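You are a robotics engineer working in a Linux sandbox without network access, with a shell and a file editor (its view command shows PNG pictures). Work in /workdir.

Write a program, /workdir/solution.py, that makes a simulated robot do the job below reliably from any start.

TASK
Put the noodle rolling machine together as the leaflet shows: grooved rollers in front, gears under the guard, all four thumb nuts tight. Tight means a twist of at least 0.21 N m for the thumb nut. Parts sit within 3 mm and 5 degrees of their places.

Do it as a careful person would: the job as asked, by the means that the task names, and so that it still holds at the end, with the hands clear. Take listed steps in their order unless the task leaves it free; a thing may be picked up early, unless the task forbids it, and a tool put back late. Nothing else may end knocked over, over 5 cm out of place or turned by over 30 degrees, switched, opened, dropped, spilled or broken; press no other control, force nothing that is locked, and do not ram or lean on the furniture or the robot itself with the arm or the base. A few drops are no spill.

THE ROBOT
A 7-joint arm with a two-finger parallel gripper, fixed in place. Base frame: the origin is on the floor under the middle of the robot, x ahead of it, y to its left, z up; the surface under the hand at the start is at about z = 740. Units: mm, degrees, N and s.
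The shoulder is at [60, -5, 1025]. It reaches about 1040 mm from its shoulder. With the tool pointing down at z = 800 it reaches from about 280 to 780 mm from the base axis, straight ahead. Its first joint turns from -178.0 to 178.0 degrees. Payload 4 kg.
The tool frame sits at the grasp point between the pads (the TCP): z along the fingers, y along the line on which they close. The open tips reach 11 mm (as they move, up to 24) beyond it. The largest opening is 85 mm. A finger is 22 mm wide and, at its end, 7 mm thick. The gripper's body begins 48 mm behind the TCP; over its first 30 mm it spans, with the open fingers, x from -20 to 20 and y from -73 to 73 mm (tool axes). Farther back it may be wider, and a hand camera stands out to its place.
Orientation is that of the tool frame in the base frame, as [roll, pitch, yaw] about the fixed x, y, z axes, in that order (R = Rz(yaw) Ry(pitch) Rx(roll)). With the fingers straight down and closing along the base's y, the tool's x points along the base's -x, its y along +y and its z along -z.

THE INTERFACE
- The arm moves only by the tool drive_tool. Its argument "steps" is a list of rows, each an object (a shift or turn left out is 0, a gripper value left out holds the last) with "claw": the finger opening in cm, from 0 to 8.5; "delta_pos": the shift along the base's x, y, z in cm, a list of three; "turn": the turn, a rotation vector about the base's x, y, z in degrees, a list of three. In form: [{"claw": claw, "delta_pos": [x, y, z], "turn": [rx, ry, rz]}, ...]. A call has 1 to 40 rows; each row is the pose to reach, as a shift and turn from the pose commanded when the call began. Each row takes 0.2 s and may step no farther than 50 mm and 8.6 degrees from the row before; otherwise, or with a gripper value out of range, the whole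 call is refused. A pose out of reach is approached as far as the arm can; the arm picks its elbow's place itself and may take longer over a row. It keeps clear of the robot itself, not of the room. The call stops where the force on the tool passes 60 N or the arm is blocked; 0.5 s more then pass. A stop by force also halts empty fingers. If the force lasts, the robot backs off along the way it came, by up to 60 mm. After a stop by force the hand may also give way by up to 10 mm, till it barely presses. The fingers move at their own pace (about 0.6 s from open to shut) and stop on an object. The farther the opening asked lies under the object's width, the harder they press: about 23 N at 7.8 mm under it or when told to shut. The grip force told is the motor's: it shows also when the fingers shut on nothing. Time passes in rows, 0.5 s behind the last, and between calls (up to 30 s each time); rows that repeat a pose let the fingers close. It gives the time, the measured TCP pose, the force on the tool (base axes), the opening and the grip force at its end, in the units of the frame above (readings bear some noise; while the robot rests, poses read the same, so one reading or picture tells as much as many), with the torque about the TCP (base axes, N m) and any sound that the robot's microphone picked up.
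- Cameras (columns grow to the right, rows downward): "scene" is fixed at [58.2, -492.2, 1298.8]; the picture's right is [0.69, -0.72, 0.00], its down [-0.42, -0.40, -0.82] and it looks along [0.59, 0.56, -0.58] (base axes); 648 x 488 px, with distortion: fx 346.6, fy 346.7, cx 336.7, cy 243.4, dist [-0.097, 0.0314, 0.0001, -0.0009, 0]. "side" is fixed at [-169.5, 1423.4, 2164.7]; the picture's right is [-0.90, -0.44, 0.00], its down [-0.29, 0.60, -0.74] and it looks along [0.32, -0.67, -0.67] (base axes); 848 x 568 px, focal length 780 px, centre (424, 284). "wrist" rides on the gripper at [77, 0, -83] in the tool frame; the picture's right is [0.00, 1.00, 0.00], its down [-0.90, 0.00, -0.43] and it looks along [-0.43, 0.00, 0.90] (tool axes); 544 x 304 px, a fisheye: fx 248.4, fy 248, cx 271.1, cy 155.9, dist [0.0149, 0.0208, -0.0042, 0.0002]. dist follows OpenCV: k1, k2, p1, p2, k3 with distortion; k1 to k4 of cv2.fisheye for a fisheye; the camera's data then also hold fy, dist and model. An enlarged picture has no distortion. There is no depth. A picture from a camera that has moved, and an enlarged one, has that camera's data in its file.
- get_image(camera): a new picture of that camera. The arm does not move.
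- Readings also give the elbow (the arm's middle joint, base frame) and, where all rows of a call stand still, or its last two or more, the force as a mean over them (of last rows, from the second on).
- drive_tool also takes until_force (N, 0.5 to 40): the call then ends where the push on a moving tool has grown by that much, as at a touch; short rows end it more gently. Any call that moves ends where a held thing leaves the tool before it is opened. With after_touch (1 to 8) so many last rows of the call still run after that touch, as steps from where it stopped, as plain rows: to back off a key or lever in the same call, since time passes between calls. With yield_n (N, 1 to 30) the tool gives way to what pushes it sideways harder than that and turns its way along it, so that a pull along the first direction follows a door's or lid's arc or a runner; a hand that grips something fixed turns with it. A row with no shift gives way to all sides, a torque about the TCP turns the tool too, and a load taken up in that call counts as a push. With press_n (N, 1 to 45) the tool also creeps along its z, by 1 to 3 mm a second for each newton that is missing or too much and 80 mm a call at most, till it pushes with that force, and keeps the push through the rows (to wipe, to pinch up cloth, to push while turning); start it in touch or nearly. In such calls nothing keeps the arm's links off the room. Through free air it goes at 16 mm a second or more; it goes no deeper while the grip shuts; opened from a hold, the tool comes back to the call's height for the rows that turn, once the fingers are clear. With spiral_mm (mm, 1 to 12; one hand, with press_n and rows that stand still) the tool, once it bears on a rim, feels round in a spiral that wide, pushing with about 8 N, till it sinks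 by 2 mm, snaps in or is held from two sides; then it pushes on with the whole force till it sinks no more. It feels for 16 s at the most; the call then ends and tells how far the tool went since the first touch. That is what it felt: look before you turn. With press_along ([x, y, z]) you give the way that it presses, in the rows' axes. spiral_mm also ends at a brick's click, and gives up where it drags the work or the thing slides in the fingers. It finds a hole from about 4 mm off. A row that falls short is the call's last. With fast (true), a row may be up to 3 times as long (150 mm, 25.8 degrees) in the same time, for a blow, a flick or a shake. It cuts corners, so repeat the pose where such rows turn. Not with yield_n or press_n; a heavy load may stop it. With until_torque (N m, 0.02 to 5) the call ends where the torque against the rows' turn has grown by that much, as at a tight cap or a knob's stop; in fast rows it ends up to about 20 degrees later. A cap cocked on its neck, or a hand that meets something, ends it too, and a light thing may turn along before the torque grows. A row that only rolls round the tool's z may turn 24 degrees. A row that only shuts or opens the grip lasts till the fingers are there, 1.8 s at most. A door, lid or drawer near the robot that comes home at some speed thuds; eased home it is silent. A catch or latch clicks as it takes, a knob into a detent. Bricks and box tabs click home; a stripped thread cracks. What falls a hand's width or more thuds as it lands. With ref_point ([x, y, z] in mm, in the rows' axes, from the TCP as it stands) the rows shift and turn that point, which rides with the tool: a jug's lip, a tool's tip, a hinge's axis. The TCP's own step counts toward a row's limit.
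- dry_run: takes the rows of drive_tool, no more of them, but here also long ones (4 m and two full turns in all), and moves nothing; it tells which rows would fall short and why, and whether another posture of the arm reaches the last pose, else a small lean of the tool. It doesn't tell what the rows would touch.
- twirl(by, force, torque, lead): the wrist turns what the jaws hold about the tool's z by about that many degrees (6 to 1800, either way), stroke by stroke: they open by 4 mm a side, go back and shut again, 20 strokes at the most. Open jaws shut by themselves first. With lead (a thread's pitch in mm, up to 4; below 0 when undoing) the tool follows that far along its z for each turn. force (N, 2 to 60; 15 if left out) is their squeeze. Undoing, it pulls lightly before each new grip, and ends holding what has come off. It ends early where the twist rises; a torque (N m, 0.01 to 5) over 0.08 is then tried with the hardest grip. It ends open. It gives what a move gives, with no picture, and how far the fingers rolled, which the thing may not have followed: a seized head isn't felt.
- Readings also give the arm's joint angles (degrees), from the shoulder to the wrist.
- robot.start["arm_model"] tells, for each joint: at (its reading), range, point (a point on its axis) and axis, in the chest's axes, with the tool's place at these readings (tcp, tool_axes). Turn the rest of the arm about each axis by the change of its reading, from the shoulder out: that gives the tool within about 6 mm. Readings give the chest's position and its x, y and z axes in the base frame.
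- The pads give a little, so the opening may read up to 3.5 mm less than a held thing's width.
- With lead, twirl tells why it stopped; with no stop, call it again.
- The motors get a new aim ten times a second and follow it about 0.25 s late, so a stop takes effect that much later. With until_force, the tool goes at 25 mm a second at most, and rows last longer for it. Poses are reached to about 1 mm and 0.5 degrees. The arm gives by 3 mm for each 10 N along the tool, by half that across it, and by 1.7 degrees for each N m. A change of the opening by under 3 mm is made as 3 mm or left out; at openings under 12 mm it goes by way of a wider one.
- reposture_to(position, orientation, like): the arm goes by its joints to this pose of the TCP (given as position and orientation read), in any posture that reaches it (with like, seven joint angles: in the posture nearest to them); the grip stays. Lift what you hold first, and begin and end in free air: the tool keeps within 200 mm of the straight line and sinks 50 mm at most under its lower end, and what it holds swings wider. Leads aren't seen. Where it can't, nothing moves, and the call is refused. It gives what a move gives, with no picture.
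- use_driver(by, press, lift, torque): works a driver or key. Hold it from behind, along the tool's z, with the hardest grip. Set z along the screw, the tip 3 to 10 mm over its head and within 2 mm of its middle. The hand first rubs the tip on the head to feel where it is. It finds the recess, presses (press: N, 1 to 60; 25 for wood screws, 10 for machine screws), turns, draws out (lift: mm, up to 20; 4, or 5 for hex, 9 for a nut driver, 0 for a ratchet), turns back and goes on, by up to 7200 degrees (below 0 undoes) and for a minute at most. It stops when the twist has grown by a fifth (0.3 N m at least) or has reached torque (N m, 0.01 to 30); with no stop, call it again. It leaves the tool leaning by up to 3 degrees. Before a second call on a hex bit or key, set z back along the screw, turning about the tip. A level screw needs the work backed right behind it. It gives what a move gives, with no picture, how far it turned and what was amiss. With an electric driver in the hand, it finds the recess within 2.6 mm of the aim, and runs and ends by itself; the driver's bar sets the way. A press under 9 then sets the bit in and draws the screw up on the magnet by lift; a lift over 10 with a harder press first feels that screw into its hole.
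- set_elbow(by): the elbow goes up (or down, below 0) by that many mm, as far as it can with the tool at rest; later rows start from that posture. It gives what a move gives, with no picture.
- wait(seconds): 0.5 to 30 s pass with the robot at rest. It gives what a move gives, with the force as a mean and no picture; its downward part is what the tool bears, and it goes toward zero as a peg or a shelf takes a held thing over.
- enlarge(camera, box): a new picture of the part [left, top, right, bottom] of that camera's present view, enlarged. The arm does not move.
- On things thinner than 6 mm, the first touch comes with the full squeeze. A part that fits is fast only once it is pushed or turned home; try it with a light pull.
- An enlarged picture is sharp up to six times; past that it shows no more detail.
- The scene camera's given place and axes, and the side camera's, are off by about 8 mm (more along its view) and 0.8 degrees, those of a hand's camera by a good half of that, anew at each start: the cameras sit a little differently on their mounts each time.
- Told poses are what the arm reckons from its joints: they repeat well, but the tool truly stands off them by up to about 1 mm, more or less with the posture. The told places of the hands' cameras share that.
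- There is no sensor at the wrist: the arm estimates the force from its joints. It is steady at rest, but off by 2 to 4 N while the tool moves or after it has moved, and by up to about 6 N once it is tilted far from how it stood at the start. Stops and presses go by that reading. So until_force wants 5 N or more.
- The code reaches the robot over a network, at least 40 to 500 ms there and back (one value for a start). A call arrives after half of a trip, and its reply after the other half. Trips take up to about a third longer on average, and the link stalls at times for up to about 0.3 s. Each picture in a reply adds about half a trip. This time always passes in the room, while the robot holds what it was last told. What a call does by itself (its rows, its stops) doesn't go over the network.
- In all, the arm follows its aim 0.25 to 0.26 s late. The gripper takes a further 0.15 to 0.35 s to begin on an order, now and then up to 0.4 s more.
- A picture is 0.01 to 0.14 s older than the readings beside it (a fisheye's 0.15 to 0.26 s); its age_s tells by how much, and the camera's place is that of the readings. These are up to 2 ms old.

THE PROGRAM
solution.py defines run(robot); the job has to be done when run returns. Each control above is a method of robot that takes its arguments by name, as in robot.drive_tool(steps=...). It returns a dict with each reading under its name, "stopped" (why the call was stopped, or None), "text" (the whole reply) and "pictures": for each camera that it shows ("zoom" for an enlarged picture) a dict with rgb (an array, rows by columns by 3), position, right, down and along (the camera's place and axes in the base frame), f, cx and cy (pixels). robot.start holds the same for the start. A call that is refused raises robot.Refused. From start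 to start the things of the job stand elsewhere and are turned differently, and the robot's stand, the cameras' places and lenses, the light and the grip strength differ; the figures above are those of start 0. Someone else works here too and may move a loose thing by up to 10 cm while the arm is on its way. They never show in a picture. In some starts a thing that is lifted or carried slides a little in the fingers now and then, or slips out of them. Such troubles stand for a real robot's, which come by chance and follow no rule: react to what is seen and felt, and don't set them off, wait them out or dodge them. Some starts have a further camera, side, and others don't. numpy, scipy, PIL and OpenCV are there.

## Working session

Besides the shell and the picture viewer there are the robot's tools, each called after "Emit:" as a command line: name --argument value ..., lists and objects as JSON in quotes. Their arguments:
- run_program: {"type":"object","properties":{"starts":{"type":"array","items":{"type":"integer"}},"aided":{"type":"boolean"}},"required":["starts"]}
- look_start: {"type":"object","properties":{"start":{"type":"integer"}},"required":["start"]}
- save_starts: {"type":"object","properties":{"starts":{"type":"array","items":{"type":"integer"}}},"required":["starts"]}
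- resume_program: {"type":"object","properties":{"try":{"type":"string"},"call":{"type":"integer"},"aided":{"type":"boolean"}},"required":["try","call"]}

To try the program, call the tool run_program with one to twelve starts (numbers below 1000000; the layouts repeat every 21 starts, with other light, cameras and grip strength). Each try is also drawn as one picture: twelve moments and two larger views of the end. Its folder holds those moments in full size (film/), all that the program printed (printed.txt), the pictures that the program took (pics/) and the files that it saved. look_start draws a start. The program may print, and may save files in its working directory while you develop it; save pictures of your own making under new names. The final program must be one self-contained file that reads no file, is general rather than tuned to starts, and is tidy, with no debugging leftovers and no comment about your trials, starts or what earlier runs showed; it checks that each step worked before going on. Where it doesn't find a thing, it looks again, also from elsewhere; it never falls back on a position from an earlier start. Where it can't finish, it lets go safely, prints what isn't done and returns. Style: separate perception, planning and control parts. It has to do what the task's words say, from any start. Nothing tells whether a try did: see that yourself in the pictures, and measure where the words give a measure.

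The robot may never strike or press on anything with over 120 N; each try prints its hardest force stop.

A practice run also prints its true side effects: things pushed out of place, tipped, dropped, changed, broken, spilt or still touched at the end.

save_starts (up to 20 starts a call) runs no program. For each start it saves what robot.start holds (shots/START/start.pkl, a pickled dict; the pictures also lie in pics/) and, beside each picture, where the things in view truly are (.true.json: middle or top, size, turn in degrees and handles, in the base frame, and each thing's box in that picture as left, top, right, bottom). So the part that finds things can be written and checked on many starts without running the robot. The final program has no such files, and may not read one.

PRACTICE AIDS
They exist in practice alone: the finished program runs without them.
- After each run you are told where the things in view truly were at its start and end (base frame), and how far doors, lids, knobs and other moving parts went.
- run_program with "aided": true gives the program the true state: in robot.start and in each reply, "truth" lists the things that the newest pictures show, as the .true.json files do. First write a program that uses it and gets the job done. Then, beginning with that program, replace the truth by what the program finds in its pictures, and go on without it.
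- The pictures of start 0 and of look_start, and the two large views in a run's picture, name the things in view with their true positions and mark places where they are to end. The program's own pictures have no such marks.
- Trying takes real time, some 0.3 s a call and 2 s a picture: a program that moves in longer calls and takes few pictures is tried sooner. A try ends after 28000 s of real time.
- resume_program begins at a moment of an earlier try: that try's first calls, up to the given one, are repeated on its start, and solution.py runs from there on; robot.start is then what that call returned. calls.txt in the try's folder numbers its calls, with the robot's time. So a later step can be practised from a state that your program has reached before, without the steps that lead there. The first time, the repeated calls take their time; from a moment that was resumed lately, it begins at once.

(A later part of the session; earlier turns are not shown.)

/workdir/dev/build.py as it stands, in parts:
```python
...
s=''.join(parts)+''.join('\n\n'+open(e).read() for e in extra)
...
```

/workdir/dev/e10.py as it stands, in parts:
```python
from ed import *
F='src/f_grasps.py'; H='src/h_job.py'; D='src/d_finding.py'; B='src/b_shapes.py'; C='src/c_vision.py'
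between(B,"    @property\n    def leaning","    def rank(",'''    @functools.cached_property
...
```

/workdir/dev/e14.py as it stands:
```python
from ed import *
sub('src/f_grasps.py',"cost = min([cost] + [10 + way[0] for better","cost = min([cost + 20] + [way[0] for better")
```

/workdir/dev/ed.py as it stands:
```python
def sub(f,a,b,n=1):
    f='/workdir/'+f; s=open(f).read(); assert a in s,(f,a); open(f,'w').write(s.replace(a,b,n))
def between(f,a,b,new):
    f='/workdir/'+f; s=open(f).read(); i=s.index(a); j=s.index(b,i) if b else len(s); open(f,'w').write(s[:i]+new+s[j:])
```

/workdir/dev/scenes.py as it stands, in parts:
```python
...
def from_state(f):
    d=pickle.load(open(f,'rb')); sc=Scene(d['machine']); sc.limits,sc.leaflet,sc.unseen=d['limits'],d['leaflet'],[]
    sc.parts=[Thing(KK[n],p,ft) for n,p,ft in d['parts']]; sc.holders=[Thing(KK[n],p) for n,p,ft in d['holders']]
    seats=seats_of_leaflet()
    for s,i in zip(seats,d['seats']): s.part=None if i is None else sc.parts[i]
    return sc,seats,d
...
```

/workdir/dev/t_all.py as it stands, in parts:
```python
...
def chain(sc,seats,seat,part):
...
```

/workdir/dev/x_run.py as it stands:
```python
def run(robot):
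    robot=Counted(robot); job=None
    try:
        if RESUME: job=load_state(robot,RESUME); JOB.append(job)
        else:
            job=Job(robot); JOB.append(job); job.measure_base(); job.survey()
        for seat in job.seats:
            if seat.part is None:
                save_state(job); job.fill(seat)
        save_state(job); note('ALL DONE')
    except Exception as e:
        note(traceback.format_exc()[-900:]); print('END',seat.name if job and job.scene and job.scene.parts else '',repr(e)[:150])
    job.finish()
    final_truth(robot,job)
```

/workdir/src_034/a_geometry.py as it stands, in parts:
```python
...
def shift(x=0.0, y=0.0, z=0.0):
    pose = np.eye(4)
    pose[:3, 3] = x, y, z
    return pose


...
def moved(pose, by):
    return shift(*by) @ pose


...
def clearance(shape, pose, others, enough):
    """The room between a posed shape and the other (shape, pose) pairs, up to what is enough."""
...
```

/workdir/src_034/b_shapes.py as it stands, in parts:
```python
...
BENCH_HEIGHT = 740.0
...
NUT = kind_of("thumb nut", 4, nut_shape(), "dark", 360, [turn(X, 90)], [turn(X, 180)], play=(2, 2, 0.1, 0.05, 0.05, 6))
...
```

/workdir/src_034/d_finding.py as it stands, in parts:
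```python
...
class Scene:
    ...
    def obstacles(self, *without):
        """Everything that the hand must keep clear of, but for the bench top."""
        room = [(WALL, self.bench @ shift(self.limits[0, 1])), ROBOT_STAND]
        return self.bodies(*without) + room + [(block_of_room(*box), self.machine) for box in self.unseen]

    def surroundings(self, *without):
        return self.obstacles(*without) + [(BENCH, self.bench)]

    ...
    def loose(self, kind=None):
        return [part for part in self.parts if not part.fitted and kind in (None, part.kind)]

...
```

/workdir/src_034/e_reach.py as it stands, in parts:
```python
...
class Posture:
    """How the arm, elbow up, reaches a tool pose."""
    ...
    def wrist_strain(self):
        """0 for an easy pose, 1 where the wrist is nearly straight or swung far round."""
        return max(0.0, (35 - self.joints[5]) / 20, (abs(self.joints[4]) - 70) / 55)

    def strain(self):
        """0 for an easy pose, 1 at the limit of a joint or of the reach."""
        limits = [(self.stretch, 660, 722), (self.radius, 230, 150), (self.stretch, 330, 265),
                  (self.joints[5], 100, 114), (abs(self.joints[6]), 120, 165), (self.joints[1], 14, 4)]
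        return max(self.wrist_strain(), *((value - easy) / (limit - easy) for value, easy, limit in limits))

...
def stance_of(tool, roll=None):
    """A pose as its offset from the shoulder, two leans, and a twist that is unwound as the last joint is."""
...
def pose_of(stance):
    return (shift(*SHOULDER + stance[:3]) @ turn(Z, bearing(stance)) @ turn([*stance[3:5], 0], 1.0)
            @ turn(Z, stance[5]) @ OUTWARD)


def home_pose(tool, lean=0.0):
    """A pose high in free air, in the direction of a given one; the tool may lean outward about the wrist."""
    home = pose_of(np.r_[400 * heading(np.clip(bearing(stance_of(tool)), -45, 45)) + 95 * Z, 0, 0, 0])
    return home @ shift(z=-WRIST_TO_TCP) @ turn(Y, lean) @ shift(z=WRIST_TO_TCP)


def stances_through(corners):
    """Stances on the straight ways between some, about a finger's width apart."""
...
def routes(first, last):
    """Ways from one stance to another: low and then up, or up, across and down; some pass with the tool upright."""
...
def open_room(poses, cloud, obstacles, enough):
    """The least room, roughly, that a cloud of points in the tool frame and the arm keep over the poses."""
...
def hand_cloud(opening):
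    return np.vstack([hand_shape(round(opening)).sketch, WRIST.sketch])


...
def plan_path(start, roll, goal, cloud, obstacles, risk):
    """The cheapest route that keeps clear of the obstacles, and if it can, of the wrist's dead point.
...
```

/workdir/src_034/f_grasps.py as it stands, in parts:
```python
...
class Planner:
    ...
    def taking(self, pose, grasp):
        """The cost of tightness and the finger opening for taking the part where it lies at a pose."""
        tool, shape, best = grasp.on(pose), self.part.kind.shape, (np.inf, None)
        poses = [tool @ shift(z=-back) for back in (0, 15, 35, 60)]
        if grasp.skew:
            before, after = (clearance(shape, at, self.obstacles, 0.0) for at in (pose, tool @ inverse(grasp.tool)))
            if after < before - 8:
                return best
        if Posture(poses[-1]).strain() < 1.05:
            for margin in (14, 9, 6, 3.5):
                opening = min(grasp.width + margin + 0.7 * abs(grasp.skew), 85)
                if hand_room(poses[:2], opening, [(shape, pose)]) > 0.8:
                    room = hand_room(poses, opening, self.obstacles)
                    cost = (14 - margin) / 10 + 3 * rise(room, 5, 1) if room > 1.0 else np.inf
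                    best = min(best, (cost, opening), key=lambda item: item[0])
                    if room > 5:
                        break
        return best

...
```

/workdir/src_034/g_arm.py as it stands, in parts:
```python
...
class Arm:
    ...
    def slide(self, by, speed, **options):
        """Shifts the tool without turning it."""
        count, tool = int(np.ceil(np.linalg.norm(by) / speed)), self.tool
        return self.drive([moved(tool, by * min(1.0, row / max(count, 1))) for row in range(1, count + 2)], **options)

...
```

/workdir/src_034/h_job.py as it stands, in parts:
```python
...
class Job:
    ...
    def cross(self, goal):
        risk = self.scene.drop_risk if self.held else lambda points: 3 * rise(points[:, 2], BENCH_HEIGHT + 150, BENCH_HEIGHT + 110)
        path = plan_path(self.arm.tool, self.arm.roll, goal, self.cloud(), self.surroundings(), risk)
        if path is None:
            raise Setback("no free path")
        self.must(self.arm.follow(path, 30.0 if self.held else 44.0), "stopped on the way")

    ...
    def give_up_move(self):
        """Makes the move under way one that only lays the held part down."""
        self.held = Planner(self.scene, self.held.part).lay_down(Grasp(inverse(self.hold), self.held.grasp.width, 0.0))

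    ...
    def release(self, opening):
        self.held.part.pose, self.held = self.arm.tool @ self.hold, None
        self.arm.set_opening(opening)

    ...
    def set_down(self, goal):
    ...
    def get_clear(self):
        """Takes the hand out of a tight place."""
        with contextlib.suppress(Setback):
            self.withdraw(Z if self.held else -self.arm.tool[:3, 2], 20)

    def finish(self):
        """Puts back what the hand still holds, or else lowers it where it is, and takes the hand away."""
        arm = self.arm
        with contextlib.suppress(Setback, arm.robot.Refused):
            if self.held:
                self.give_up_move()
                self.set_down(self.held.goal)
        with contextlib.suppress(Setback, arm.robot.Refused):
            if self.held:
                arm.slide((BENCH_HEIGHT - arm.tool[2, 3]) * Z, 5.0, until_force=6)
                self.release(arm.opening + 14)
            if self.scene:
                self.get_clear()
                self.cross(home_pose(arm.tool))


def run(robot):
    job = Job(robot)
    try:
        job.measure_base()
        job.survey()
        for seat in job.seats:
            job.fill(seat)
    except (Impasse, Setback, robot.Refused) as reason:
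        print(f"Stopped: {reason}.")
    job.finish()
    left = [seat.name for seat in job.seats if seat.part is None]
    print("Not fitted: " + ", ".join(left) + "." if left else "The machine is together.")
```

Emit:
resume_program --try "033_start33" --call 567 --aided true

```text
start 33: the program ran to its end; ended at 1469 s after 32 calls; force stops 0; side effects: nm nut2 on the floor; picture: runs/034_start33/film.png
truly, at the start (base frame, mm): side frame middle [537.0, -58.0, 787.0], turned -90.0 degrees; clamp bar middle [331.0, -108.0, 746.0], turned 11.0 degrees; side frame middle [681.0, -138.0, 787.0], turned -92.0 degrees; clamp bar middle [384.0, -105.0, 746.0], turned 0.0 degrees; grooved roller middle [341.0, 420.0, 764.0], turned -96.0 degrees; grooved roller middle [403.0, 413.0, 764.0], turned -96.0 degrees; smooth roller middle [465.0, 406.0, 764.0], turned -96.0 degrees; drive roller middle [528.0, 415.0, 764.0], turned -96.0 degrees; bearing block middle [497.0, -13.0, 751.0], turned -10.0 degrees; bearing block middle [415.0, 4.0, 751.0], turned -91.0 degrees; bearing block middle [566.0, -9.0, 751.0], turned -70.0 degrees; bearing block middle [464.0, -283.0, 751.0], turned 55.0 degrees; gear guard middle [565.0, -279.0, 786.0], turned 170.0 degrees; feed table middle [770.0, 547.0, 771.0], turned 152.0 degrees; hand wheel middle [666.0, 430.0, 786.0], turned -101.0 degrees; thumb nut middle [347.0, -229.0, 747.0], turned -96.0 degrees
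truly, at the end (base frame, mm): side frame middle [500.0, 229.0, 801.0], turned -90.0 degrees; clamp bar middle [499.0, 72.0, 854.0], turned 90.0 degrees; side frame middle [500.0, 71.0, 801.0], turned -90.0 degrees; clamp bar middle [500.0, 230.0, 854.0], turned -90.0 degrees; grooved roller middle [470.0, 146.0, 788.0], turned -90.0 degrees; grooved roller middle [470.0, 146.0, 819.0], turned -90.0 degrees; smooth roller middle [531.0, 146.0, 788.0], turned -90.0 degrees; drive roller middle [530.0, 162.0, 819.0], turned -90.0 degrees; bearing block middle [530.0, 230.0, 836.0], turned -90.0 degrees; bearing block middle [470.0, 71.0, 836.0], turned -90.0 degrees; bearing block middle [530.0, 70.0, 836.0], turned 89.0 degrees; bearing block middle [470.0, 229.0, 836.0], turned 90.0 degrees; gear guard middle [565.0, -279.0, 786.0], turned 170.0 degrees; feed table middle [770.0, 547.0, 771.0], turned 152.0 degrees; hand wheel middle [666.0, 430.0, 786.0], turned -101.0 degrees; thumb nut middle [434.0, 71.0, 868.0], turned -9.0 degrees
Trying again: no free path.
Trying again: no free path.
Trying again: no free path.
Trying again: no free path.
Trying again: no free path.
Trying again: no free path.
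Trying again: no free path.
Trying again: no free path.
Trying again: no free path.
Trying again: no free path.
Trying again: no free path.
Trying again: no free path.
Trying again: no free path.
Trying again: no free path.
Trying again: no free path.
Trying again: no free path.
END rear right nut Impasse("the rear right nut couldn't be fitted")
```

```bash
cd /workdir/runs/034_start33; tail -40 log.txt | cut -c1-220; cat calls.txt | tail -36 | cut -c1-200
```

```text
[567] rear right nut <- thumb nut [355.72  95.08 747.05] bench w 29 43.0 lean 60 skew 0 t 1408.8
[572]   see thumb nut 0.67 [-0.33  0.08 -0.13 -0.   -0.01  0.86]
[574]   at grasp [-0.29  0.15 -0.62  0.02 -0.09  0.28] None
[575]   closed 28.8 30.7 [-0.31  0.06 -0.66  0.02 -0.09  0.28] [-0.5 -0.8 -1.3]
[576] SETBACK no free path
[577] SETBACK no free path
[578] SETBACK no free path
[579] SETBACK no free path
[580] SETBACK no free path
[581] SETBACK no free path
[582] SETBACK no free path
[583] SETBACK no free path
[584] SETBACK no free path
[585] SETBACK no free path
[586] SETBACK no free path
[587] SETBACK no free path
[588] SETBACK no free path
[589] SETBACK no free path
[590] SETBACK no free path
[591] SETBACK no free path
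[592] Traceback (most recent call last):
  File "solution.py", line 2492, in run
    save_state(job); job.fill(seat)
                     ~~~~~~~~^^^^^^
  File "solution.py", line 2379, in fill
    raise Impasse(f"the {seat.name} couldn't be fitted")
<run_path>.Impasse: the rear right nut couldn't be fitted

[595]    SOUND ['heard: thud, thud']
[599] TRUTH n=16 bias [-0.5  0.3  0.3] [('gear guard', [565.0, -279.0, 786.0]), ('feed table', [770.0, 547.0, 771.0]), ('hand wheel', [666.0, 430.0, 786.0])]
564 1406.5 s drive_tool
565 1406.8 s enlarge
566 1408.6 s drive_tool
567 1408.8 s enlarge
568 1411.5 s drive_tool
569 1420.3 s drive_tool
570 1424.9 s drive_tool
571 1426.4 s set_elbow
572 1426.6 s enlarge
573 1428.5 s drive_tool
574 1431.3 s drive_tool
575 1433.2 s drive_tool
576 1434.8 s drive_tool
577 1436.8 s drive_tool
578 1438.8 s drive_tool
579 1440.4 s drive_tool
580 1442.0 s drive_tool
581 1443.7 s drive_tool
582 1445.3 s drive_tool
583 1446.9 s drive_tool
584 1448.5 s drive_tool
585 1450.1 s drive_tool
586 1451.5 s drive_tool
587 1452.6 s drive_tool
588 1453.8 s drive_tool
589 1455.1 s drive_tool
590 1456.3 s drive_tool
591 1457.6 s drive_tool
592 1458.9 s drive_tool
593 1462.4 s drive_tool
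594 1464.2 s drive_tool
595 1465.9 s drive_tool
596 1467.5 s drive_tool
597 1467.8 s get_image
598 1468.1 s get_image
599 1468.4 s get_image
```

View /workdir/runs/034_start33/film.png

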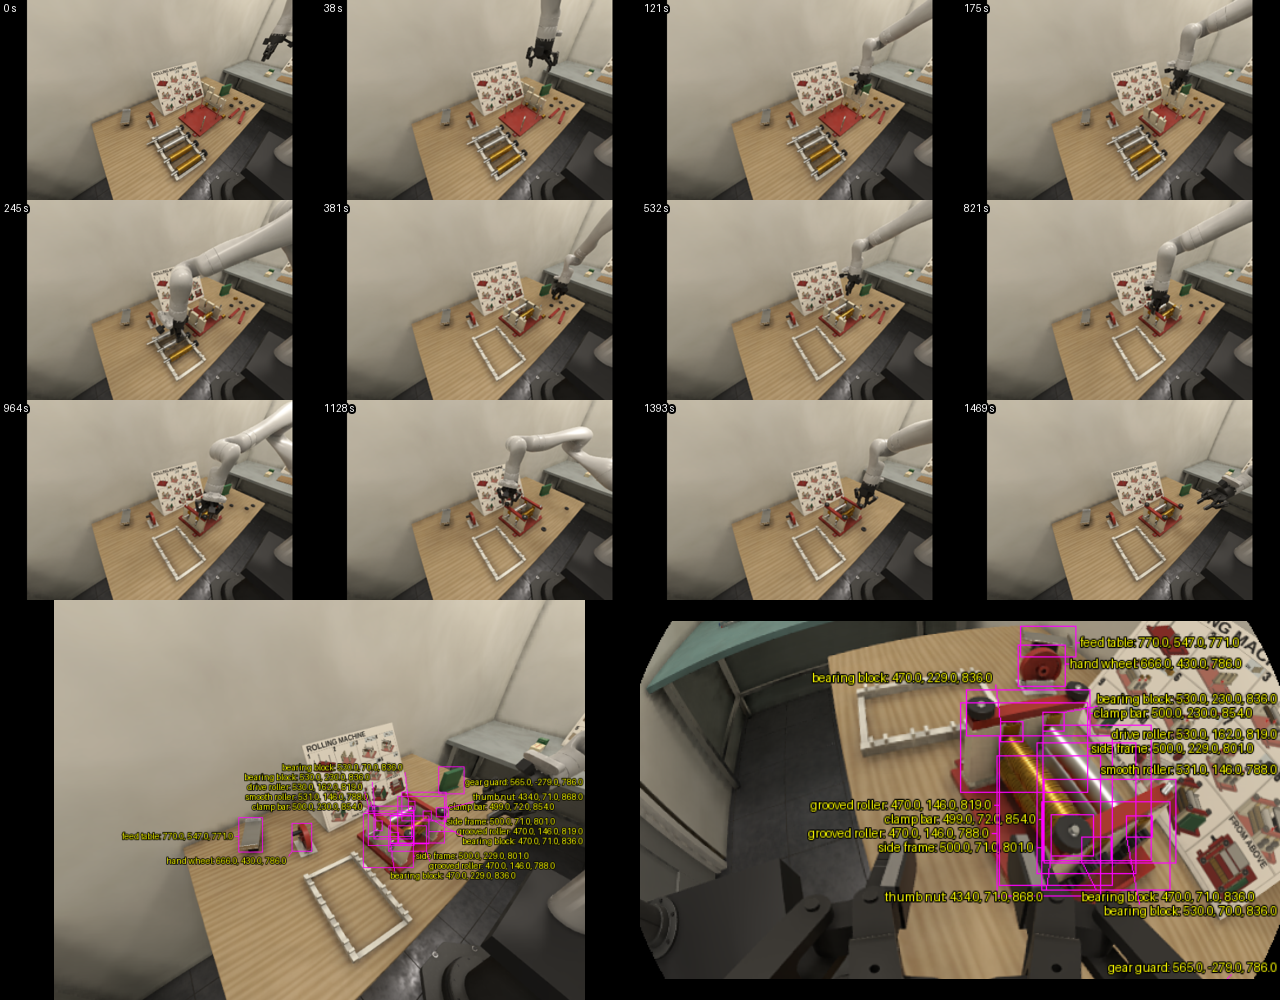

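```bash
cd /workdir; cat src/e_reach.py
```

```text
# ======================================================================================
# Planning: reach, paths and viewpoints
# ======================================================================================

SHOULDER = np.array([60.0, 0.0, 1025.0])
UPPER_ARM, FOREARM, WRIST_TO_TCP = 420.8, 314.4, 309.5
OUTWARD = frame((0, 0, 0), X, -Y, -Z)


def corner_angle(a, b, opposite):
    return math.acos(max(-1.0, min(1.0, (a * a + b * b - opposite ** 2) / (2 * a * b))))


class Posture:
    """How the arm, elbow up, reaches a tool pose."""

    def __init__(self, tool):
        self.wrist = place_of(tool) - WRIST_TO_TCP * tool[:3, 2]
        offset = self.wrist - SHOULDER
        self.stretch, self.radius = math.hypot(*offset), math.hypot(*offset[:2])
        azimuth, slope = math.atan2(offset[1], offset[0]), math.atan2(self.radius, offset[2])
        upper = slope - corner_angle(UPPER_ARM, self.stretch, FOREARM)
        fore = slope + corner_angle(FOREARM, self.stretch, UPPER_ARM)
        out = np.array([math.cos(azimuth), math.sin(azimuth), 0.0])
        self.elbow = SHOULDER + UPPER_ARM * (math.sin(upper) * out + math.cos(upper) * Z)
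        local = np.array([math.cos(fore) * out - math.sin(fore) * Z, (-out[1], out[0], 0.0),
                          math.sin(fore) * out + math.cos(fore) * Z]) @ tool[:3, :3]
        self.joints = np.degrees([azimuth, upper, 0.0, fore - upper, -math.atan2(local[1, 2], local[0, 2]),
                                  math.acos(min(local[2, 2], 1.0)), math.atan2(local[2, 1], local[2, 0])])

    def wrist_strain(self):
        """0 for an easy pose, 1 where the wrist is nearly straight or swung far round."""
        return max(0.0, (35 - self.joints[5]) / 20, (abs(self.joints[4]) - 70) / 55)

    def strain(self):
        """0 for an easy pose, 1 at the limit of a joint or of the reach."""
        limits = [(self.stretch, 660, 722), (self.radius, 230, 150), (self.stretch, 330, 265),
                  (self.joints[5], 100, 114), (abs(self.joints[6]), 120, 165), (self.joints[1], 14, 4)]
        return max(self.wrist_strain(), *((value - easy) / (limit - easy) for value, easy, limit in limits))

    def links(self):
        """Points on the middle lines of the upper arm and the forearm."""
        return np.vstack([np.linspace(self.elbow, end, 6) for end in (self.wrist, (self.elbow + SHOULDER) / 2)])


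def stance_of(tool, roll=None):
    """A pose as its offset from the shoulder, two leans, and a twist that is unwound as the last joint is."""
    offset = place_of(tool) - SHOULDER
    local = turn(Z, -bearing(offset)) @ tool
    lean = unit(np.cross(local[:3, 2], Z)) * angle_between(-Z, local[:3, 2])
    roll = Posture(tool).joints[6] if roll is None else roll
    spin = roll + wrap(bearing((turn(lean, -1.0) @ local)[:3, 0]) - roll)
    return np.r_[offset, lean[:2], spin]


def pose_of(stance):
    return (shift(*SHOULDER + stance[:3]) @ turn(Z, bearing(stance)) @ turn([*stance[3:5], 0], 1.0)
            @ turn(Z, stance[5]) @ OUTWARD)


def home_pose(tool, lean=0.0):
    """A pose high in free air, in the direction of a given one; the tool may lean outward about the wrist."""
    home = pose_of(np.r_[400 * heading(np.clip(bearing(stance_of(tool)), -45, 45)) + 95 * Z, 0, 0, 0])
    return home @ shift(z=-WRIST_TO_TCP) @ turn(Y, lean) @ shift(z=WRIST_TO_TCP)


def stances_through(corners):
    """Stances on the straight ways between some, about a finger's width apart."""
    legs = [corners[:1]]
    for a, b in zip(corners, corners[1:]):
        turning = np.linalg.norm((b - a)[3:5]) + abs(b[5] + bearing(b) - a[5] - bearing(a))
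        legs.append(np.linspace(a, b, int(np.ceil(max(np.linalg.norm((b - a)[:3]), 3 * turning) / 22)) + 1)[1:])
    return np.vstack(legs)


def routes(first, last):
    """Ways from one stance to another: low and then up, or up, across and down; some pass with the tool upright."""
    def placed(stance, height, radius=np.inf):
        scale = min(1.0, radius / np.hypot(*stance[:2]))
        return np.r_[scale * stance[:2], max(height, stance[2]), stance[3:]]

    back = (first - last)[:2]
    for lift, short, side in itertools.product((0, 30, 70), (130, 200, 280), (0, -45, 45)):
        if np.linalg.norm(back) > short and last[2] > first[2] + lift:
            below = np.r_[last[:2] + short * heading(bearing(back) + side)[:2], first[2] + lift, last[3:]]
            yield [first, placed(first, below[2]), below, placed(below, last[2]), last]
    for lift, radius in itertools.product((-300, -40, 0, 40, 90, 150, 230, 320), (1000, 650, 520, 400)):
        height = max(first[2], last[2]) + lift
        a, b = placed(first, height, radius), placed(last, height, radius)
        middle = (a + b) / 2
        middle[:2] = unit(middle[:2]) * (np.hypot(*a[:2]) + np.hypot(*b[:2])) / 2
        upright = placed(middle, height, 560) * [1, 1, 1, 0, 0, 1]
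        for step, via in itertools.product((30, 1000), ([], [middle], [upright])):
            up, down = (placed(end, min(height, end[2] + step)) for end in (first, last))
            yield [first, up, a, *via, b, down, last]


def open_room(poses, cloud, obstacles, enough):
    """The least room, roughly, that a cloud of points in the tool frame and the arm keep over the poses."""
    points = np.vstack([apply(pose, cloud) for pose in poses])
    links = np.vstack([Posture(pose).links() for pose in poses])
    for shape, there in obstacles:
        enough = shape.nearest(apply(inverse(there), points), enough)
        if shape is not ROBOT_STAND[0]:
            enough = shape.nearest(apply(inverse(there), links), enough + 55) - 55
    return enough


def hand_cloud(opening):
    return np.vstack([hand_shape(round(opening)).sketch, WRIST.sketch])


def way_out(tool, direction, cloud, obstacles, least=0.0):
    """The pose after a straight retreat into free air, or as far as the reach allows."""
    best = tool
    for distance in np.arange(10, 200, 10):
        pose = moved(tool, distance * direction)
        if Posture(pose).stretch > max(724, Posture(tool).stretch):
            break
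        best = pose
        if distance >= least and open_room([pose], cloud, obstacles, 24.0) >= 24.0:
            break
    return best


def plan_path(start, roll, goal, cloud, obstacles, risk):
    """The cheapest route that keeps clear of the obstacles, and if it can, of the wrist's dead point.

    The risk adds to the cost of a route's points.
    """
    ends = [Posture(start), Posture(goal)]
    wanted = min(open_room([pose], cloud, obstacles, 30.0) for pose in (start, goal)) - 2
    longest, steepest = max(722, *(end.stretch + 1 for end in ends)), min(4, ends[0].joints[1] - 1)
    hardest = max(1.15, *(end.wrist_strain() + 0.05 for end in ends))
    ways = [stances_through(corners) for corners in routes(stance_of(start, roll), stance_of(goal))]
    costs = [len(way) + np.abs(np.diff(way[:, :3], axis=0)).sum() / 1000 + risk(SHOULDER + way[:, :3]).sum() for way in ways]
    best = (min(wanted - 3, 8), None)
    for k in np.unique(np.round(costs, 3), return_index=True)[1]:
        poses = [start] + [pose_of(stance) for stance in ways[k][1:-1]] + [goal]
        postures = [Posture(pose) for pose in poses]
        smooth = max(posture.wrist_strain() for posture in postures) < hardest
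        if (all(250 < posture.stretch < longest and posture.joints[1] > steepest for posture in postures)
                and (smooth or best[0] < wanted) and open_room(poses[::5], cloud, obstacles, 30.0) >= best[0]):
            room = min(open_room(poses, cloud, obstacles, 30.0), wanted)
            if room == wanted and smooth:
                return poses
            best = max(best, (room, poses), key=lambda item: item[0])
    return best[1]


def viewpoint(mount, point, distance, side, slant, aim):
    """The tool pose whose camera looks at a point from a side (a bearing), slanted from the vertical.

    The line of sight makes the angle aim with the fingers.
    """
    tool = turn(Z, side) @ turn(Y, slant - aim) @ OUTWARD
    eye = point + distance * (turn(Z, side) @ turn(Y, slant))[:3, 2]
    return moved(tool, eye - apply(tool, place_of(mount)))


def best_viewpoint(mount, point, options, cloud, obstacles):
    """The cheapest reachable and clear one of (cost, distance, side, slant, aim)."""
    tools = [(cost, viewpoint(mount, point, *option)) for cost, *option in options]
    rated = [(cost + Posture(tool).strain(), tool) for cost, tool in tools if Posture(tool).strain() < 0.95]
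    for _, tool in sorted(rated, key=lambda item: item[0]):
        if open_room([tool], cloud, obstacles, 25.0) >= 25.0:
            return tool
    return None
```

```bash
cd /workdir; cat src/g_arm.py; tail -30 runs/034_start33/q.txt | cut -c1-200; ls runs/034_start33/s runs/034_start33/d
```

```text
# ======================================================================================
# Control: the arm and its cameras
# ======================================================================================

class Setback(Exception):
    """A step didn't go as planned; the job looks again and tries anew."""


class Impasse(Exception):
    """The job can't go on."""


def straight(start, goal, step=10.0):
    """Poses on the straight way between two poses."""
    rotation = untwist(goal @ inverse(start))[3:]
    count = int(max(gap(start, goal)[0], 3 * np.linalg.norm(rotation)) / step) + 2
    return [between_poses(start, goal, part) for part in np.linspace(0, 1, count)]


def between_poses(a, b, part):
    pose = turn(untwist(b @ inverse(a))[3:], part) @ a
    pose[:3, 3] = a[:3, 3] + part * (b[:3, 3] - a[:3, 3])
    return pose


def paced(poses, speed):
    """One pose for each row along a path, starting and ending gently; the speed is in mm a row."""
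    steps = [max(distance / speed, angle / min(8.0, speed / 2)) for distance, angle in map(gap, poses, poses[1:])]
    run = np.r_[0.0, np.cumsum(steps)]
    ramp = max(1.0, speed / 12)
    for count in itertools.count(1):
        shares = np.minimum(1.0, np.minimum(np.arange(1, count + 1), np.arange(count, 0, -1)) / ramp)
        if shares.sum() >= run[-1]:
            break
    places = np.interp(np.cumsum(shares) * run[-1] / shares.sum(), run + 1e-9 * np.arange(len(run)), np.arange(len(run)))
    legs = np.minimum(places.astype(int), len(poses) - 2)
    return [between_poses(poses[leg], poses[leg + 1], place - leg) for leg, place in zip(legs, places)]


class Arm:
    """Moves the tool to poses in the base frame."""

    def __init__(self, robot):
        self.robot, self.reply = robot, robot.start

    @property
    def tool(self):
        pose = shift(*self.reply["position"])
        pose[:3, :3] = Rotation.from_euler("xyz", self.reply["orientation"], degrees=True).as_matrix()
        return pose

    @property
    def opening(self):
        return float(np.clip(self.reply["gripper_width"], 0, 85))

    @property
    def roll(self):
        return self.reply["joint angles"][6]

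    @property
    def drift(self):
        """How far the joints are from the posture with the elbow up."""
        return np.abs(self.reply["joint angles"] - Posture(self.tool).joints).max()

    @property
    def force(self):
        return np.array(self.reply["force"])

    @property
    def lost_hold(self):
        return "left the tool" in (self.reply["stopped"] or "")

    def drive(self, poses, opening=None, **options):
        """Runs one row for each pose; tells whether all were run."""
        before = self.tool
        for first in range(0, len(poses), 40):
            rows = [{"delta_pos": list((place_of(pose) - place_of(before)) / 10),
                     "turn": list(np.round(untwist(pose @ inverse(before))[3:], 4))} for pose in poses[first:first + 40]]
            if opening is not None:
                rows[0]["claw"] = float(np.clip(opening, 0, 85)) / 10
            self.reply = self.robot.drive_tool(steps=rows, **options)
            if self.reply["stopped"]:
                return False
            before = poses[first + len(rows) - 1]
        return True

    def follow(self, path, speed=44.0, **options):
        return self.drive(paced(path, speed) + [path[-1]] * 2, **options) and max(gap(self.tool, path[-1])) < 4

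    def line(self, goal, speed=30.0, **options):
        return self.follow(straight(self.tool, goal), speed, **options)

    def slide(self, by, speed, **options):
        """Shifts the tool without turning it."""
        count, tool = int(np.ceil(np.linalg.norm(by) / speed)), self.tool
        return self.drive([moved(tool, by * min(1.0, row / max(count, 1))) for row in range(1, count + 2)], **options)

    def aim(self, goal, point):
        """Goes to a pose nearby, and corrects until a point that rides with the tool is where that pose puts it."""
        if not self.line(goal, 12.0, until_force=8):
            return
        for _ in range(2):
            if gap(self.tool, goal)[1] > 0.27:
                self.line(goal, 12.0)
        for _ in range(4):
            error = apply(goal, point) - apply(self.tool, point)
            if np.linalg.norm(error) > 0.42:
                self.slide(error, 2.0)

    def feel_in(self, way):
        """Feels round for the hole while pressing lightly along a way."""
        self.drive([self.tool] * 3, press_n=8, spiral_mm=3, press_along=list(way))

    def spin(self, angle, opening, sink=0.0):
        """Sets the fingers, and then turns the upright tool clockwise as it sinks."""
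        tool = self.tool
        shares = np.r_[0, spanning(0, 1, 23.5 / max(abs(angle), 1)), 1]
        return self.drive([moved(turn(-Z, share * angle) @ moved(tool, -place_of(tool)), place_of(tool) - share * sink * Z)
                           for share in shares], opening)

    def set_opening(self, opening):
        self.drive([self.tool] * 3, opening)

    def raise_elbow(self):
        self.reply = self.robot.set_elbow(by=150)

    def reposture(self):
        """Brings the joints into the posture with the elbow up; tells whether they can get there."""
        try:
            self.reply = self.robot.reposture_to(position=self.reply["position"], orientation=self.reply["orientation"],
                                                 like=Posture(self.tool).joints.tolist())
        except self.robot.Refused:
            return False
        return True


class HandCamera:
    """Takes enlarged pictures with the camera on the wrist."""

    def __init__(self, arm):
        self.arm, self.lens = arm, arm.reply["pictures"]["wrist"]
        self.mount, self.gain = inverse(arm.tool) @ camera_pose(self.lens), 1.0

    def pixel(self, direction):
        matrix = np.array([[self.lens["f"], 0, self.lens["cx"]], [0, self.lens["fy"], self.lens["cy"]], [0, 0, 1]])
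        flat = np.array([[direction[:2] / max(direction[2], 1e-3)]])
        return cv2.fisheye.distortPoints(flat, matrix, np.array(self.lens["dist"], float))[0, 0]

    def picture(self, point, radius):
        """A view of what lies within a radius of a point."""
        tool = self.arm.tool
        direction = apply(inverse(tool @ self.mount), point)
        half = max(self.lens["f"] * np.arctan2(radius, np.linalg.norm(direction)), 24)
        size = np.array(self.lens["rgb"].shape[1::-1])
        middle = np.clip(self.pixel(direction), 20, size - 20)
        box = np.r_[np.maximum(middle - half, 0), np.minimum(middle + half, size)]
        zoom = self.arm.robot.enlarge(camera="wrist", box=[int(edge) for edge in box])["pictures"]["zoom"]
        return View(zoom["rgb"], zoom["f"], (zoom["cx"], zoom["cy"]), tool @ self.mount,
                    [(hand_shape(round(self.arm.opening)), tool)], self.gain)
568 drive_tool t=1411.5 [434.2, 71.2, 948.4] [-179.8, -0.3, 107.4] q=[-38.4, 39.2, -78.6, 105.0, 40.4, 71.2, 55.0] el=[258.0, -169.8, 1355.0] F=[0.8, -0.4, -1.8] w=43.2 
569 drive_tool t=1420.3 [349.7, 31.8, 917.4] [134.2, 3.1, 161.9] q=[-62.0, 23.0, -27.5, 135.0, -47.7, 48.7, -121.7] el=[130.9, -145.1, 1412.8] F=[-0.4, 1.0, -1.4] w=43.2 
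570 drive_tool t=1424.9 [323.0, 18.8, 802.5] [179.6, -59.8, 67.0] q=[-35.9, 58.3, 26.1, 138.5, -69.6, 74.5, -156.6] el=[347.8, -215.2, 1243.9] F=[-1.1, 0.0, -0.8] w=43.2 
571 set_elbow t=1426.4 [323.1, 18.7, 802.7] [179.6, -59.8, 67.1] q=[-45.6, 55.7, 13.1, 138.1, -68.1, 63.8, -161.0] el=[300.0, -253.0, 1260.1] F=[-1.2, 0.3, -1.2] w=43.2 
573 drive_tool t=1428.5 [334.8, 47.7, 785.7] [-179.5, -59.9, 66.2] q=[-42.1, 59.7, 9.8, 139.7, -76.4, 61.7, -156.5] el=[325.9, -248.1, 1235.8] F=[-0.4, -0.2, -0.7] w=43.2 
574 drive_tool t=1431.3 [350.0, 82.0, 763.2] [-179.5, -59.9, 66.2] q=[-37.9, 65.0, 4.9, 140.5, -87.5, 59.9, -150.4] el=[357.9, -238.1, 1201.9] F=[-0.3, -0.7, -1.3] w=43.2 
575 drive_tool t=1433.2 [349.9, 82.0, 763.2] [-179.5, -59.9, 66.2] q=[-37.9, 65.0, 4.9, 140.5, -87.5, 59.9, -150.4] el=[358.0, -239.1, 1201.8] F=[-0.5, -0.8, -1.3] w=28.8 
576 drive_tool t=1434.8 [350.1, 82.0, 793.6] [-179.5, -59.9, 66.2] q=[-37.8, 58.9, 5.3, 142.4, -84.6, 60.1, -155.1] el=[341.9, -224.8, 1240.8] F=[0.1, -1.4, -2.9] w=28.8 
577 drive_tool t=1436.8 [350.1, 82.4, 813.5] [-179.5, -59.9, 66.2] q=[-37.6, 54.7, 5.6, 143.4, -82.5, 60.4, -158.9] el=[329.0, -214.1, 1267.0] F=[-0.2, -1.3, -2.5] w=28.8 
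578 drive_tool t=1438.8 [350.0, 82.3, 833.0] [-179.5, -59.9, 66.2] q=[-37.4, 50.4, 5.9, 144.1, -80.1, 60.8, -163.0] el=[315.0, -200.9, 1293.1] F=[-0.4, -0.2, -2.4] w=28.8 
579 drive_tool t=1440.4 [349.9, 82.0, 853.8] [-179.6, -59.9, 66.2] q=[-37.2, 45.7, 6.4, 144.6, -77.4, 61.6, -167.7] el=[296.8, -186.0, 1318.2] F=[-0.2, -0.2, -4.4] w=28.8 
580 drive_tool t=1442.0 [350.2, 82.8, 872.8] [-179.5, -59.9, 66.2] q=[-36.7, 41.3, 6.7, 144.7, -74.9, 62.4, -172.5] el=[280.1, -171.0, 1341.1] F=[0.0, -0.4, -4.4] w=28.8 
581 drive_tool t=1443.7 [350.1, 82.3, 893.3] [-179.5, -60.0, 66.2] q=[-27.1, 37.6, 20.1, 144.8, -72.0, 71.2, -175.3] el=[287.0, -122.9, 1357.0] F=[0.3, -1.0, -3.2] w=28.8 
582 drive_tool t=1445.3 [350.4, 81.7, 912.9] [-179.5, -59.9, 66.2] q=[-9.8, 38.3, 44.8, 144.8, -68.4, 86.0, -175.3] el=[318.8, -52.2, 1352.1] F=[-1.2, -0.6, -3.3] w=28.8 
583 drive_tool t=1446.9 [350.2, 81.9, 933.0] [-179.5, -59.9, 66.2] q=[2.1, 41.2, 63.8, 144.3, -64.2, 98.3, -175.3] el=[342.2, 0.9, 1337.0] F=[-0.6, -0.9, -3.4] w=28.8 
584 drive_tool t=1448.5 [350.4, 82.4, 953.3] [-179.5, -60.0, 66.1] q=[9.5, 44.4, 77.7, 143.5, -60.2, 108.2, -175.3] el=[357.0, 39.0, 1321.2] F=[0.1, 1.0, -3.2] w=28.8 
585 drive_tool t=1450.1 [350.8, 82.1, 973.2] [-179.5, -60.0, 66.1] q=[14.1, 47.0, 88.0, 142.2, -56.4, 116.1, -175.4] el=[365.0, 64.8, 1307.2] F=[-0.2, -0.3, -2.6] w=28.8 
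586 drive_tool t=1451.5 [348.6, 82.4, 982.0] [-179.7, -60.4, 66.3] q=[14.7, 46.6, 90.2, 142.0, -54.8, 117.5, -175.5] el=[362.9, 67.0, 1309.1] F=[0.3, -0.7, -3.1] w=28.8 
587 drive_tool t=1452.6 [348.0, 81.4, 984.1] [179.3, -60.2, 67.3] q=[14.9, 46.0, 90.7, 142.0, -54.5, 117.3, -175.4] el=[359.8, 68.0, 1313.1] F=[0.0, -0.6, -2.9] w=28.8 
588 drive_tool t=1453.8 [347.2, 81.9, 984.9] [179.3, -60.2, 67.2] q=[15.1, 45.8, 91.0, 142.1, -54.3, 117.2, -175.5] el=[358.9, 67.9, 1313.9] F=[0.2, -0.5, -3.1] w=28.8 
589 drive_tool t=1455.1 [346.6, 81.0, 986.9] [179.3, -60.2, 67.2] q=[15.2, 45.5, 91.4, 141.9, -54.0, 117.3, -175.8] el=[357.0, 67.9, 1315.0] F=[0.6, -0.2, -3.2] w=28.8 
590 drive_tool t=1456.3 [345.0, 81.0, 988.7] [179.1, -60.7, 67.4] q=[14.6, 45.1, 91.0, 142.1, -53.5, 117.3, -175.3] el=[355.9, 65.1, 1317.0] F=[0.8, -0.1, -3.3] w=28.8 
591 drive_tool t=1457.6 [345.2, 81.1, 990.6] [179.0, -60.7, 67.5] q=[14.9, 44.9, 91.5, 141.9, -53.4, 117.5, -175.7] el=[353.9, 66.0, 1319.0] F=[0.3, -0.2, -3.7] w=28.8 
592 drive_tool t=1458.9 [343.7, 81.0, 992.7] [179.0, -60.7, 67.5] q=[15.0, 44.4, 91.9, 141.9, -53.0, 117.4, -175.8] el=[352.1, 65.9, 1321.2] F=[0.2, -1.1, -3.8] w=28.8 
593 drive_tool t=1462.4 [345.3, 80.3, 937.9] [178.4, -60.5, 68.1] q=[-2.6, 37.3, 58.1, 145.0, -63.8, 93.7, -175.5] el=[318.9, -20.2, 1356.0] F=[-1.2, -0.1, -1.8] w=28.8 
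594 drive_tool t=1464.2 [346.8, 78.4, 919.2] [177.4, -60.5, 69.3] q=[-15.1, 35.5, 39.0, 144.8, -67.4, 82.5, -175.3] el=[297.1, -71.1, 1365.1] F=[-1.1, -0.2, -1.6] w=28.8 
595 drive_tool t=1465.9 [346.9, 78.4, 919.2] [177.4, -60.5, 69.3] q=[-15.1, 35.6, 39.0, 144.8, -67.4, 82.6, -175.3] el=[297.9, -70.9, 1364.9] F=[-1.1, -0.3, -1.4] w=42.8 
596 drive_tool t=1467.5 [332.3, 47.3, 939.2] [177.3, -60.4, 69.3] q=[-13.0, 35.2, 52.4, 142.1, -58.4, 90.8, -175.3] el=[299.0, -62.9, 1366.0] F=[-0.1, 1.0, -3.3] w=42.8 
runs/034_start33/d:
001_572_see.pkl

runs/034_start33/s:
567.pkl
```

```bash
cd /workdir/dev; export OMP_NUM_THREADS=1; cat > e15.py <<'E'
from ed import *
sub('src/e_reach.py',"""    best = tool
    for distance in np.arange(10, 200, 10):
        pose = moved(tool, distance * direction)
        if Posture(pose).stretch > max(724, Posture(tool).stretch):
            break
""","""    best, stretch = tool, Posture(tool).stretch
    for distance in np.arange(10, 200, 10):
        pose = moved(tool, distance * direction)
        if not min(252, stretch) <= Posture(pose).stretch <= max(724, stretch):
            break
""")
sub('src/e_reach.py',"""    longest, steepest = max(722, *(end.stretch + 1 for end in ends)), min(4, ends[0].joints[1] - 1)
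    hardest = max(1.15, *(end.wrist_strain() + 0.05 for end in ends))
""","""    shortest, longest = min(250, ends[0].stretch - 2), max(722, *(end.stretch + 1 for end in ends))
    steepest, hardest = min(4, ends[0].joints[1] - 1), max(1.15, *(end.wrist_strain() + 0.05 for end in ends))
""")
sub('src/e_reach.py',"all(250 < posture.stretch < longest","all(shortest < posture.stretch < longest")
sub('src/f_grasps.py',"        if Posture(poses[-1]).strain() < 1.05:\n","        if all(Posture(near).strain() < 1.05 for near in (poses[-1], moved(tool, 40 * Z))):\n")
between('src/h_job.py',"    def finish(self):","def run(robot):",'''    def lower_and_let_go(self):
        """Lowers the held part where it is, and opens the fingers only once it rests on something."""
        arm = self.arm
        for _ in range(4):
            arm.slide((BENCH_HEIGHT - arm.tool[2, 3]) * Z, 5.0, until_force=6)
            body = self.held.part.kind.shape, arm.tool @ self.hold
            if clearance(*body, self.scene.obstacles(self.held.part), 10) < 10:
                return self.release(arm.opening + 14)

    def finish(self):
        """Puts back what the hand still holds, and takes the hand away."""
        with contextlib.suppress(Setback, self.arm.robot.Refused):
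            if self.held:
                self.give_up_move()
                self.set_down(self.held.goal)
        with contextlib.suppress(Setback, self.arm.robot.Refused):
            if self.held:
                self.lower_and_let_go()
            if self.scene and not self.held:
                self.get_clear()
                self.cross(home_pose(self.arm.tool))
        if self.held:
            print(f"The {self.held.part.kind.name} is still in the hand; it would fall from here.")


''')
E
python e15.py; tail -32 ../src/h_job.py; sed -n 1,140p ../src/d_finding.py | grep -n "def obstacles" -A14; ./b.sh x_run.py 033_start33/s/567.pkl
cat > t_e.py <<'E'
from t_all import *
sc,seats,d=from_state('/workdir/runs/033_start33/s/567.pkl')
seat=[s for s in seats if s.part is None][0]
part=sc.loose(NUT)[0]
print(chain(sc,seats,seat,part))
tool=shift(350.1,82.0,793.6); tool[:3,:3]=Rotation.from_euler('xyz',[-179.5,-59.9,66.2],degrees=True).as_matrix()
print(Posture(tool).stretch)
p=plan_path(tool,-155,home_pose(tool),hand_cloud(29),sc.surroundings(part),sc.drop_risk); print(None if p is None else len(p))
E
timeout 300 python t_e.py
```

```text
            body = self.held.part.kind.shape, arm.tool @ self.hold
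            if clearance(*body, self.scene.obstacles(self.held.part), 10) < 10:
                return self.release(arm.opening + 14)

    def finish(self):
        """Puts back what the hand still holds, and takes the hand away."""
        with contextlib.suppress(Setback, self.arm.robot.Refused):
            if self.held:
                self.give_up_move()
                self.set_down(self.held.goal)
        with contextlib.suppress(Setback, self.arm.robot.Refused):
            if self.held:
                self.lower_and_let_go()
            if self.scene and not self.held:
                self.get_clear()
                self.cross(home_pose(self.arm.tool))
        if self.held:
            print(f"The {self.held.part.kind.name} is still in the hand; it would fall from here.")


def run(robot):
    job = Job(robot)
    try:
        job.measure_base()
        job.survey()
        for seat in job.seats:
            job.fill(seat)
    except (Impasse, Setback, robot.Refused) as reason:
        print(f"Stopped: {reason}.")
    job.finish()
    left = [seat.name for seat in job.seats if seat.part is None]
    print("Not fitted: " + ", ".join(left) + "." if left else "The machine is together.")
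2506 lines
 [w29 sk0 15/15 10s] [w29 sk0 60/30 1s] [w29 sk0 15/75 0s]
258.40418345432767
None
```

```bash
cd /workdir/dev; export OMP_NUM_THREADS=1; cat > t_e.py <<'E'
from t_all import *
sc,seats,d=from_state('/workdir/runs/033_start33/s/567.pkl')
part=sc.loose(NUT)[0]
tool=shift(350.1,82.0,793.6); tool[:3,:3]=Rotation.from_euler('xyz',[-179.5,-59.9,66.2],degrees=True).as_matrix()
goal=home_pose(tool); cl=hand_cloud(29); ob=sc.surroundings(part)
print(open_room([tool],cl,ob,30.), Posture(tool).wrist, stance_of(tool,-155).round(), stance_of(goal).round())
res=[]
for c in routes(stance_of(tool,-155),stance_of(goal)):
    w=stances_through(c); P=[Posture(pose_of(s)) for s in w]
    res.append((round(min(p.stretch for p in P)),round(min(p.joints[1] for p in P)),round(max(p.wrist_strain() for p in P),2)))
print(sorted(set(res))[-8:])
E
timeout 300 python t_e.py; grep -n "def obstacles" -A22 ../src/d_finding.py
```

```text
30.0 [ 244.52 -164.07  948.81] [ 290.   82. -231.   47.  -38. -309.] [385. 109.  95.   0.  -0.  -0.]
[(247, -10, np.float64(0.27)), (247, -9, np.float64(0.27)), (247, -8, np.float64(0.27)), (247, -7, np.float64(0.27)), (247, -6, np.float64(0.27)), (247, -5, np.float64(0.27)), (247, -4, np.float64(0.27)), (248, 4, np.float64(0.27))]
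201:    def obstacles(self, *without):
202-        """Everything that the hand must keep clear of, but for the bench top."""
203-        room = [(WALL, self.bench @ shift(self.limits[0, 1])), ROBOT_STAND]
204-        return self.bodies(*without) + room + [(block_of_room(*box), self.machine) for box in self.unseen]
205-
206-    def surroundings(self, *without):
207-        return self.obstacles(*without) + [(BENCH, self.bench)]
208-
209-    def inland(self, points):
210-        """How far points are from the bench's edge."""
211-        local = apply(inverse(self.bench), points)[..., :2]
212-        return np.minimum(local - self.limits[:, 0], self.limits[:, 1] - local).min(-1)
213-
214-    def drop_risk(self, points):
215-        """How bad it is to lose a part at these points: high up, over the machine, or near the bench's edge."""
216-        local = apply(inverse(self.bench), points)
217-        beside = np.max(np.abs(local[:, :2]) - [75, 95], axis=1)
218-        return 20 * rise(self.inland(points), 90, 0) + 3 * rise(beside, 30, 0) + local[:, 2] / 60
219-
220-    def assembly(self, *without):
221-        return [(BASE, self.machine)] + [part.body for part in self.parts if part.fitted and part not in without]
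222-
223-    def loose(self, kind=None):
```

```bash
cd /workdir/dev; export OMP_NUM_THREADS=1; sed -i 's/min(250, ends\[0\].stretch - 2)/min(250, ends[0].stretch - 14)/' ../src/e_reach.py; ./b.sh x_run.py 033_start33/s/567.pkl
```

```text
2506 lines
```

Emit:
resume_program --try "033_start33" --call 567 --aided true

```text
start 33: the program ran to its end; ended at 1889 s after 202 calls; force stops 0; side effects: none; picture: runs/035_start33/film.png
truly, at the start (base frame, mm): side frame middle [537.0, -58.0, 787.0], turned -90.0 degrees; clamp bar middle [331.0, -108.0, 746.0], turned 11.0 degrees; side frame middle [681.0, -138.0, 787.0], turned -92.0 degrees; clamp bar middle [384.0, -105.0, 746.0], turned 0.0 degrees; grooved roller middle [341.0, 420.0, 764.0], turned -96.0 degrees; grooved roller middle [403.0, 413.0, 764.0], turned -96.0 degrees; smooth roller middle [465.0, 406.0, 764.0], turned -96.0 degrees; drive roller middle [528.0, 415.0, 764.0], turned -96.0 degrees; bearing block middle [497.0, -13.0, 751.0], turned -10.0 degrees; bearing block middle [415.0, 4.0, 751.0], turned -91.0 degrees; bearing block middle [566.0, -9.0, 751.0], turned -70.0 degrees; bearing block middle [464.0, -283.0, 751.0], turned 55.0 degrees; gear guard middle [565.0, -279.0, 786.0], turned 170.0 degrees; feed table middle [770.0, 547.0, 771.0], turned 152.0 degrees; hand wheel middle [666.0, 430.0, 786.0], turned -101.0 degrees; thumb nut middle [347.0, -229.0, 747.0], turned -96.0 degrees
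truly, at the end (base frame, mm): side frame middle [500.0, 229.0, 801.0], turned -90.0 degrees; clamp bar middle [499.0, 72.0, 854.0], turned 90.0 degrees; side frame middle [500.0, 71.0, 801.0], turned -90.0 degrees; clamp bar middle [500.0, 230.0, 854.0], turned -90.0 degrees; grooved roller middle [470.0, 146.0, 788.0], turned -90.0 degrees; grooved roller middle [470.0, 146.0, 819.0], turned -90.0 degrees; smooth roller middle [531.0, 146.0, 788.0], turned -90.0 degrees; drive roller middle [530.0, 161.0, 819.0], turned -90.0 degrees; bearing block middle [531.0, 229.0, 836.0], turned -90.0 degrees; bearing block middle [470.0, 71.0, 836.0], turned -90.0 degrees; bearing block middle [530.0, 70.0, 836.0], turned 90.0 degrees; bearing block middle [470.0, 229.0, 836.0], turned 90.0 degrees; gear guard middle [500.0, 41.0, 800.0], turned -90.0 degrees; feed table middle [578.0, 150.0, 785.0], turned -90.0 degrees; hand wheel middle [531.0, 273.0, 819.0], turned -90.0 degrees; thumb nut middle [434.0, 71.0, 868.0], turned -9.0 degrees
Trying again: the thumb nut slipped out of the fingers.
```

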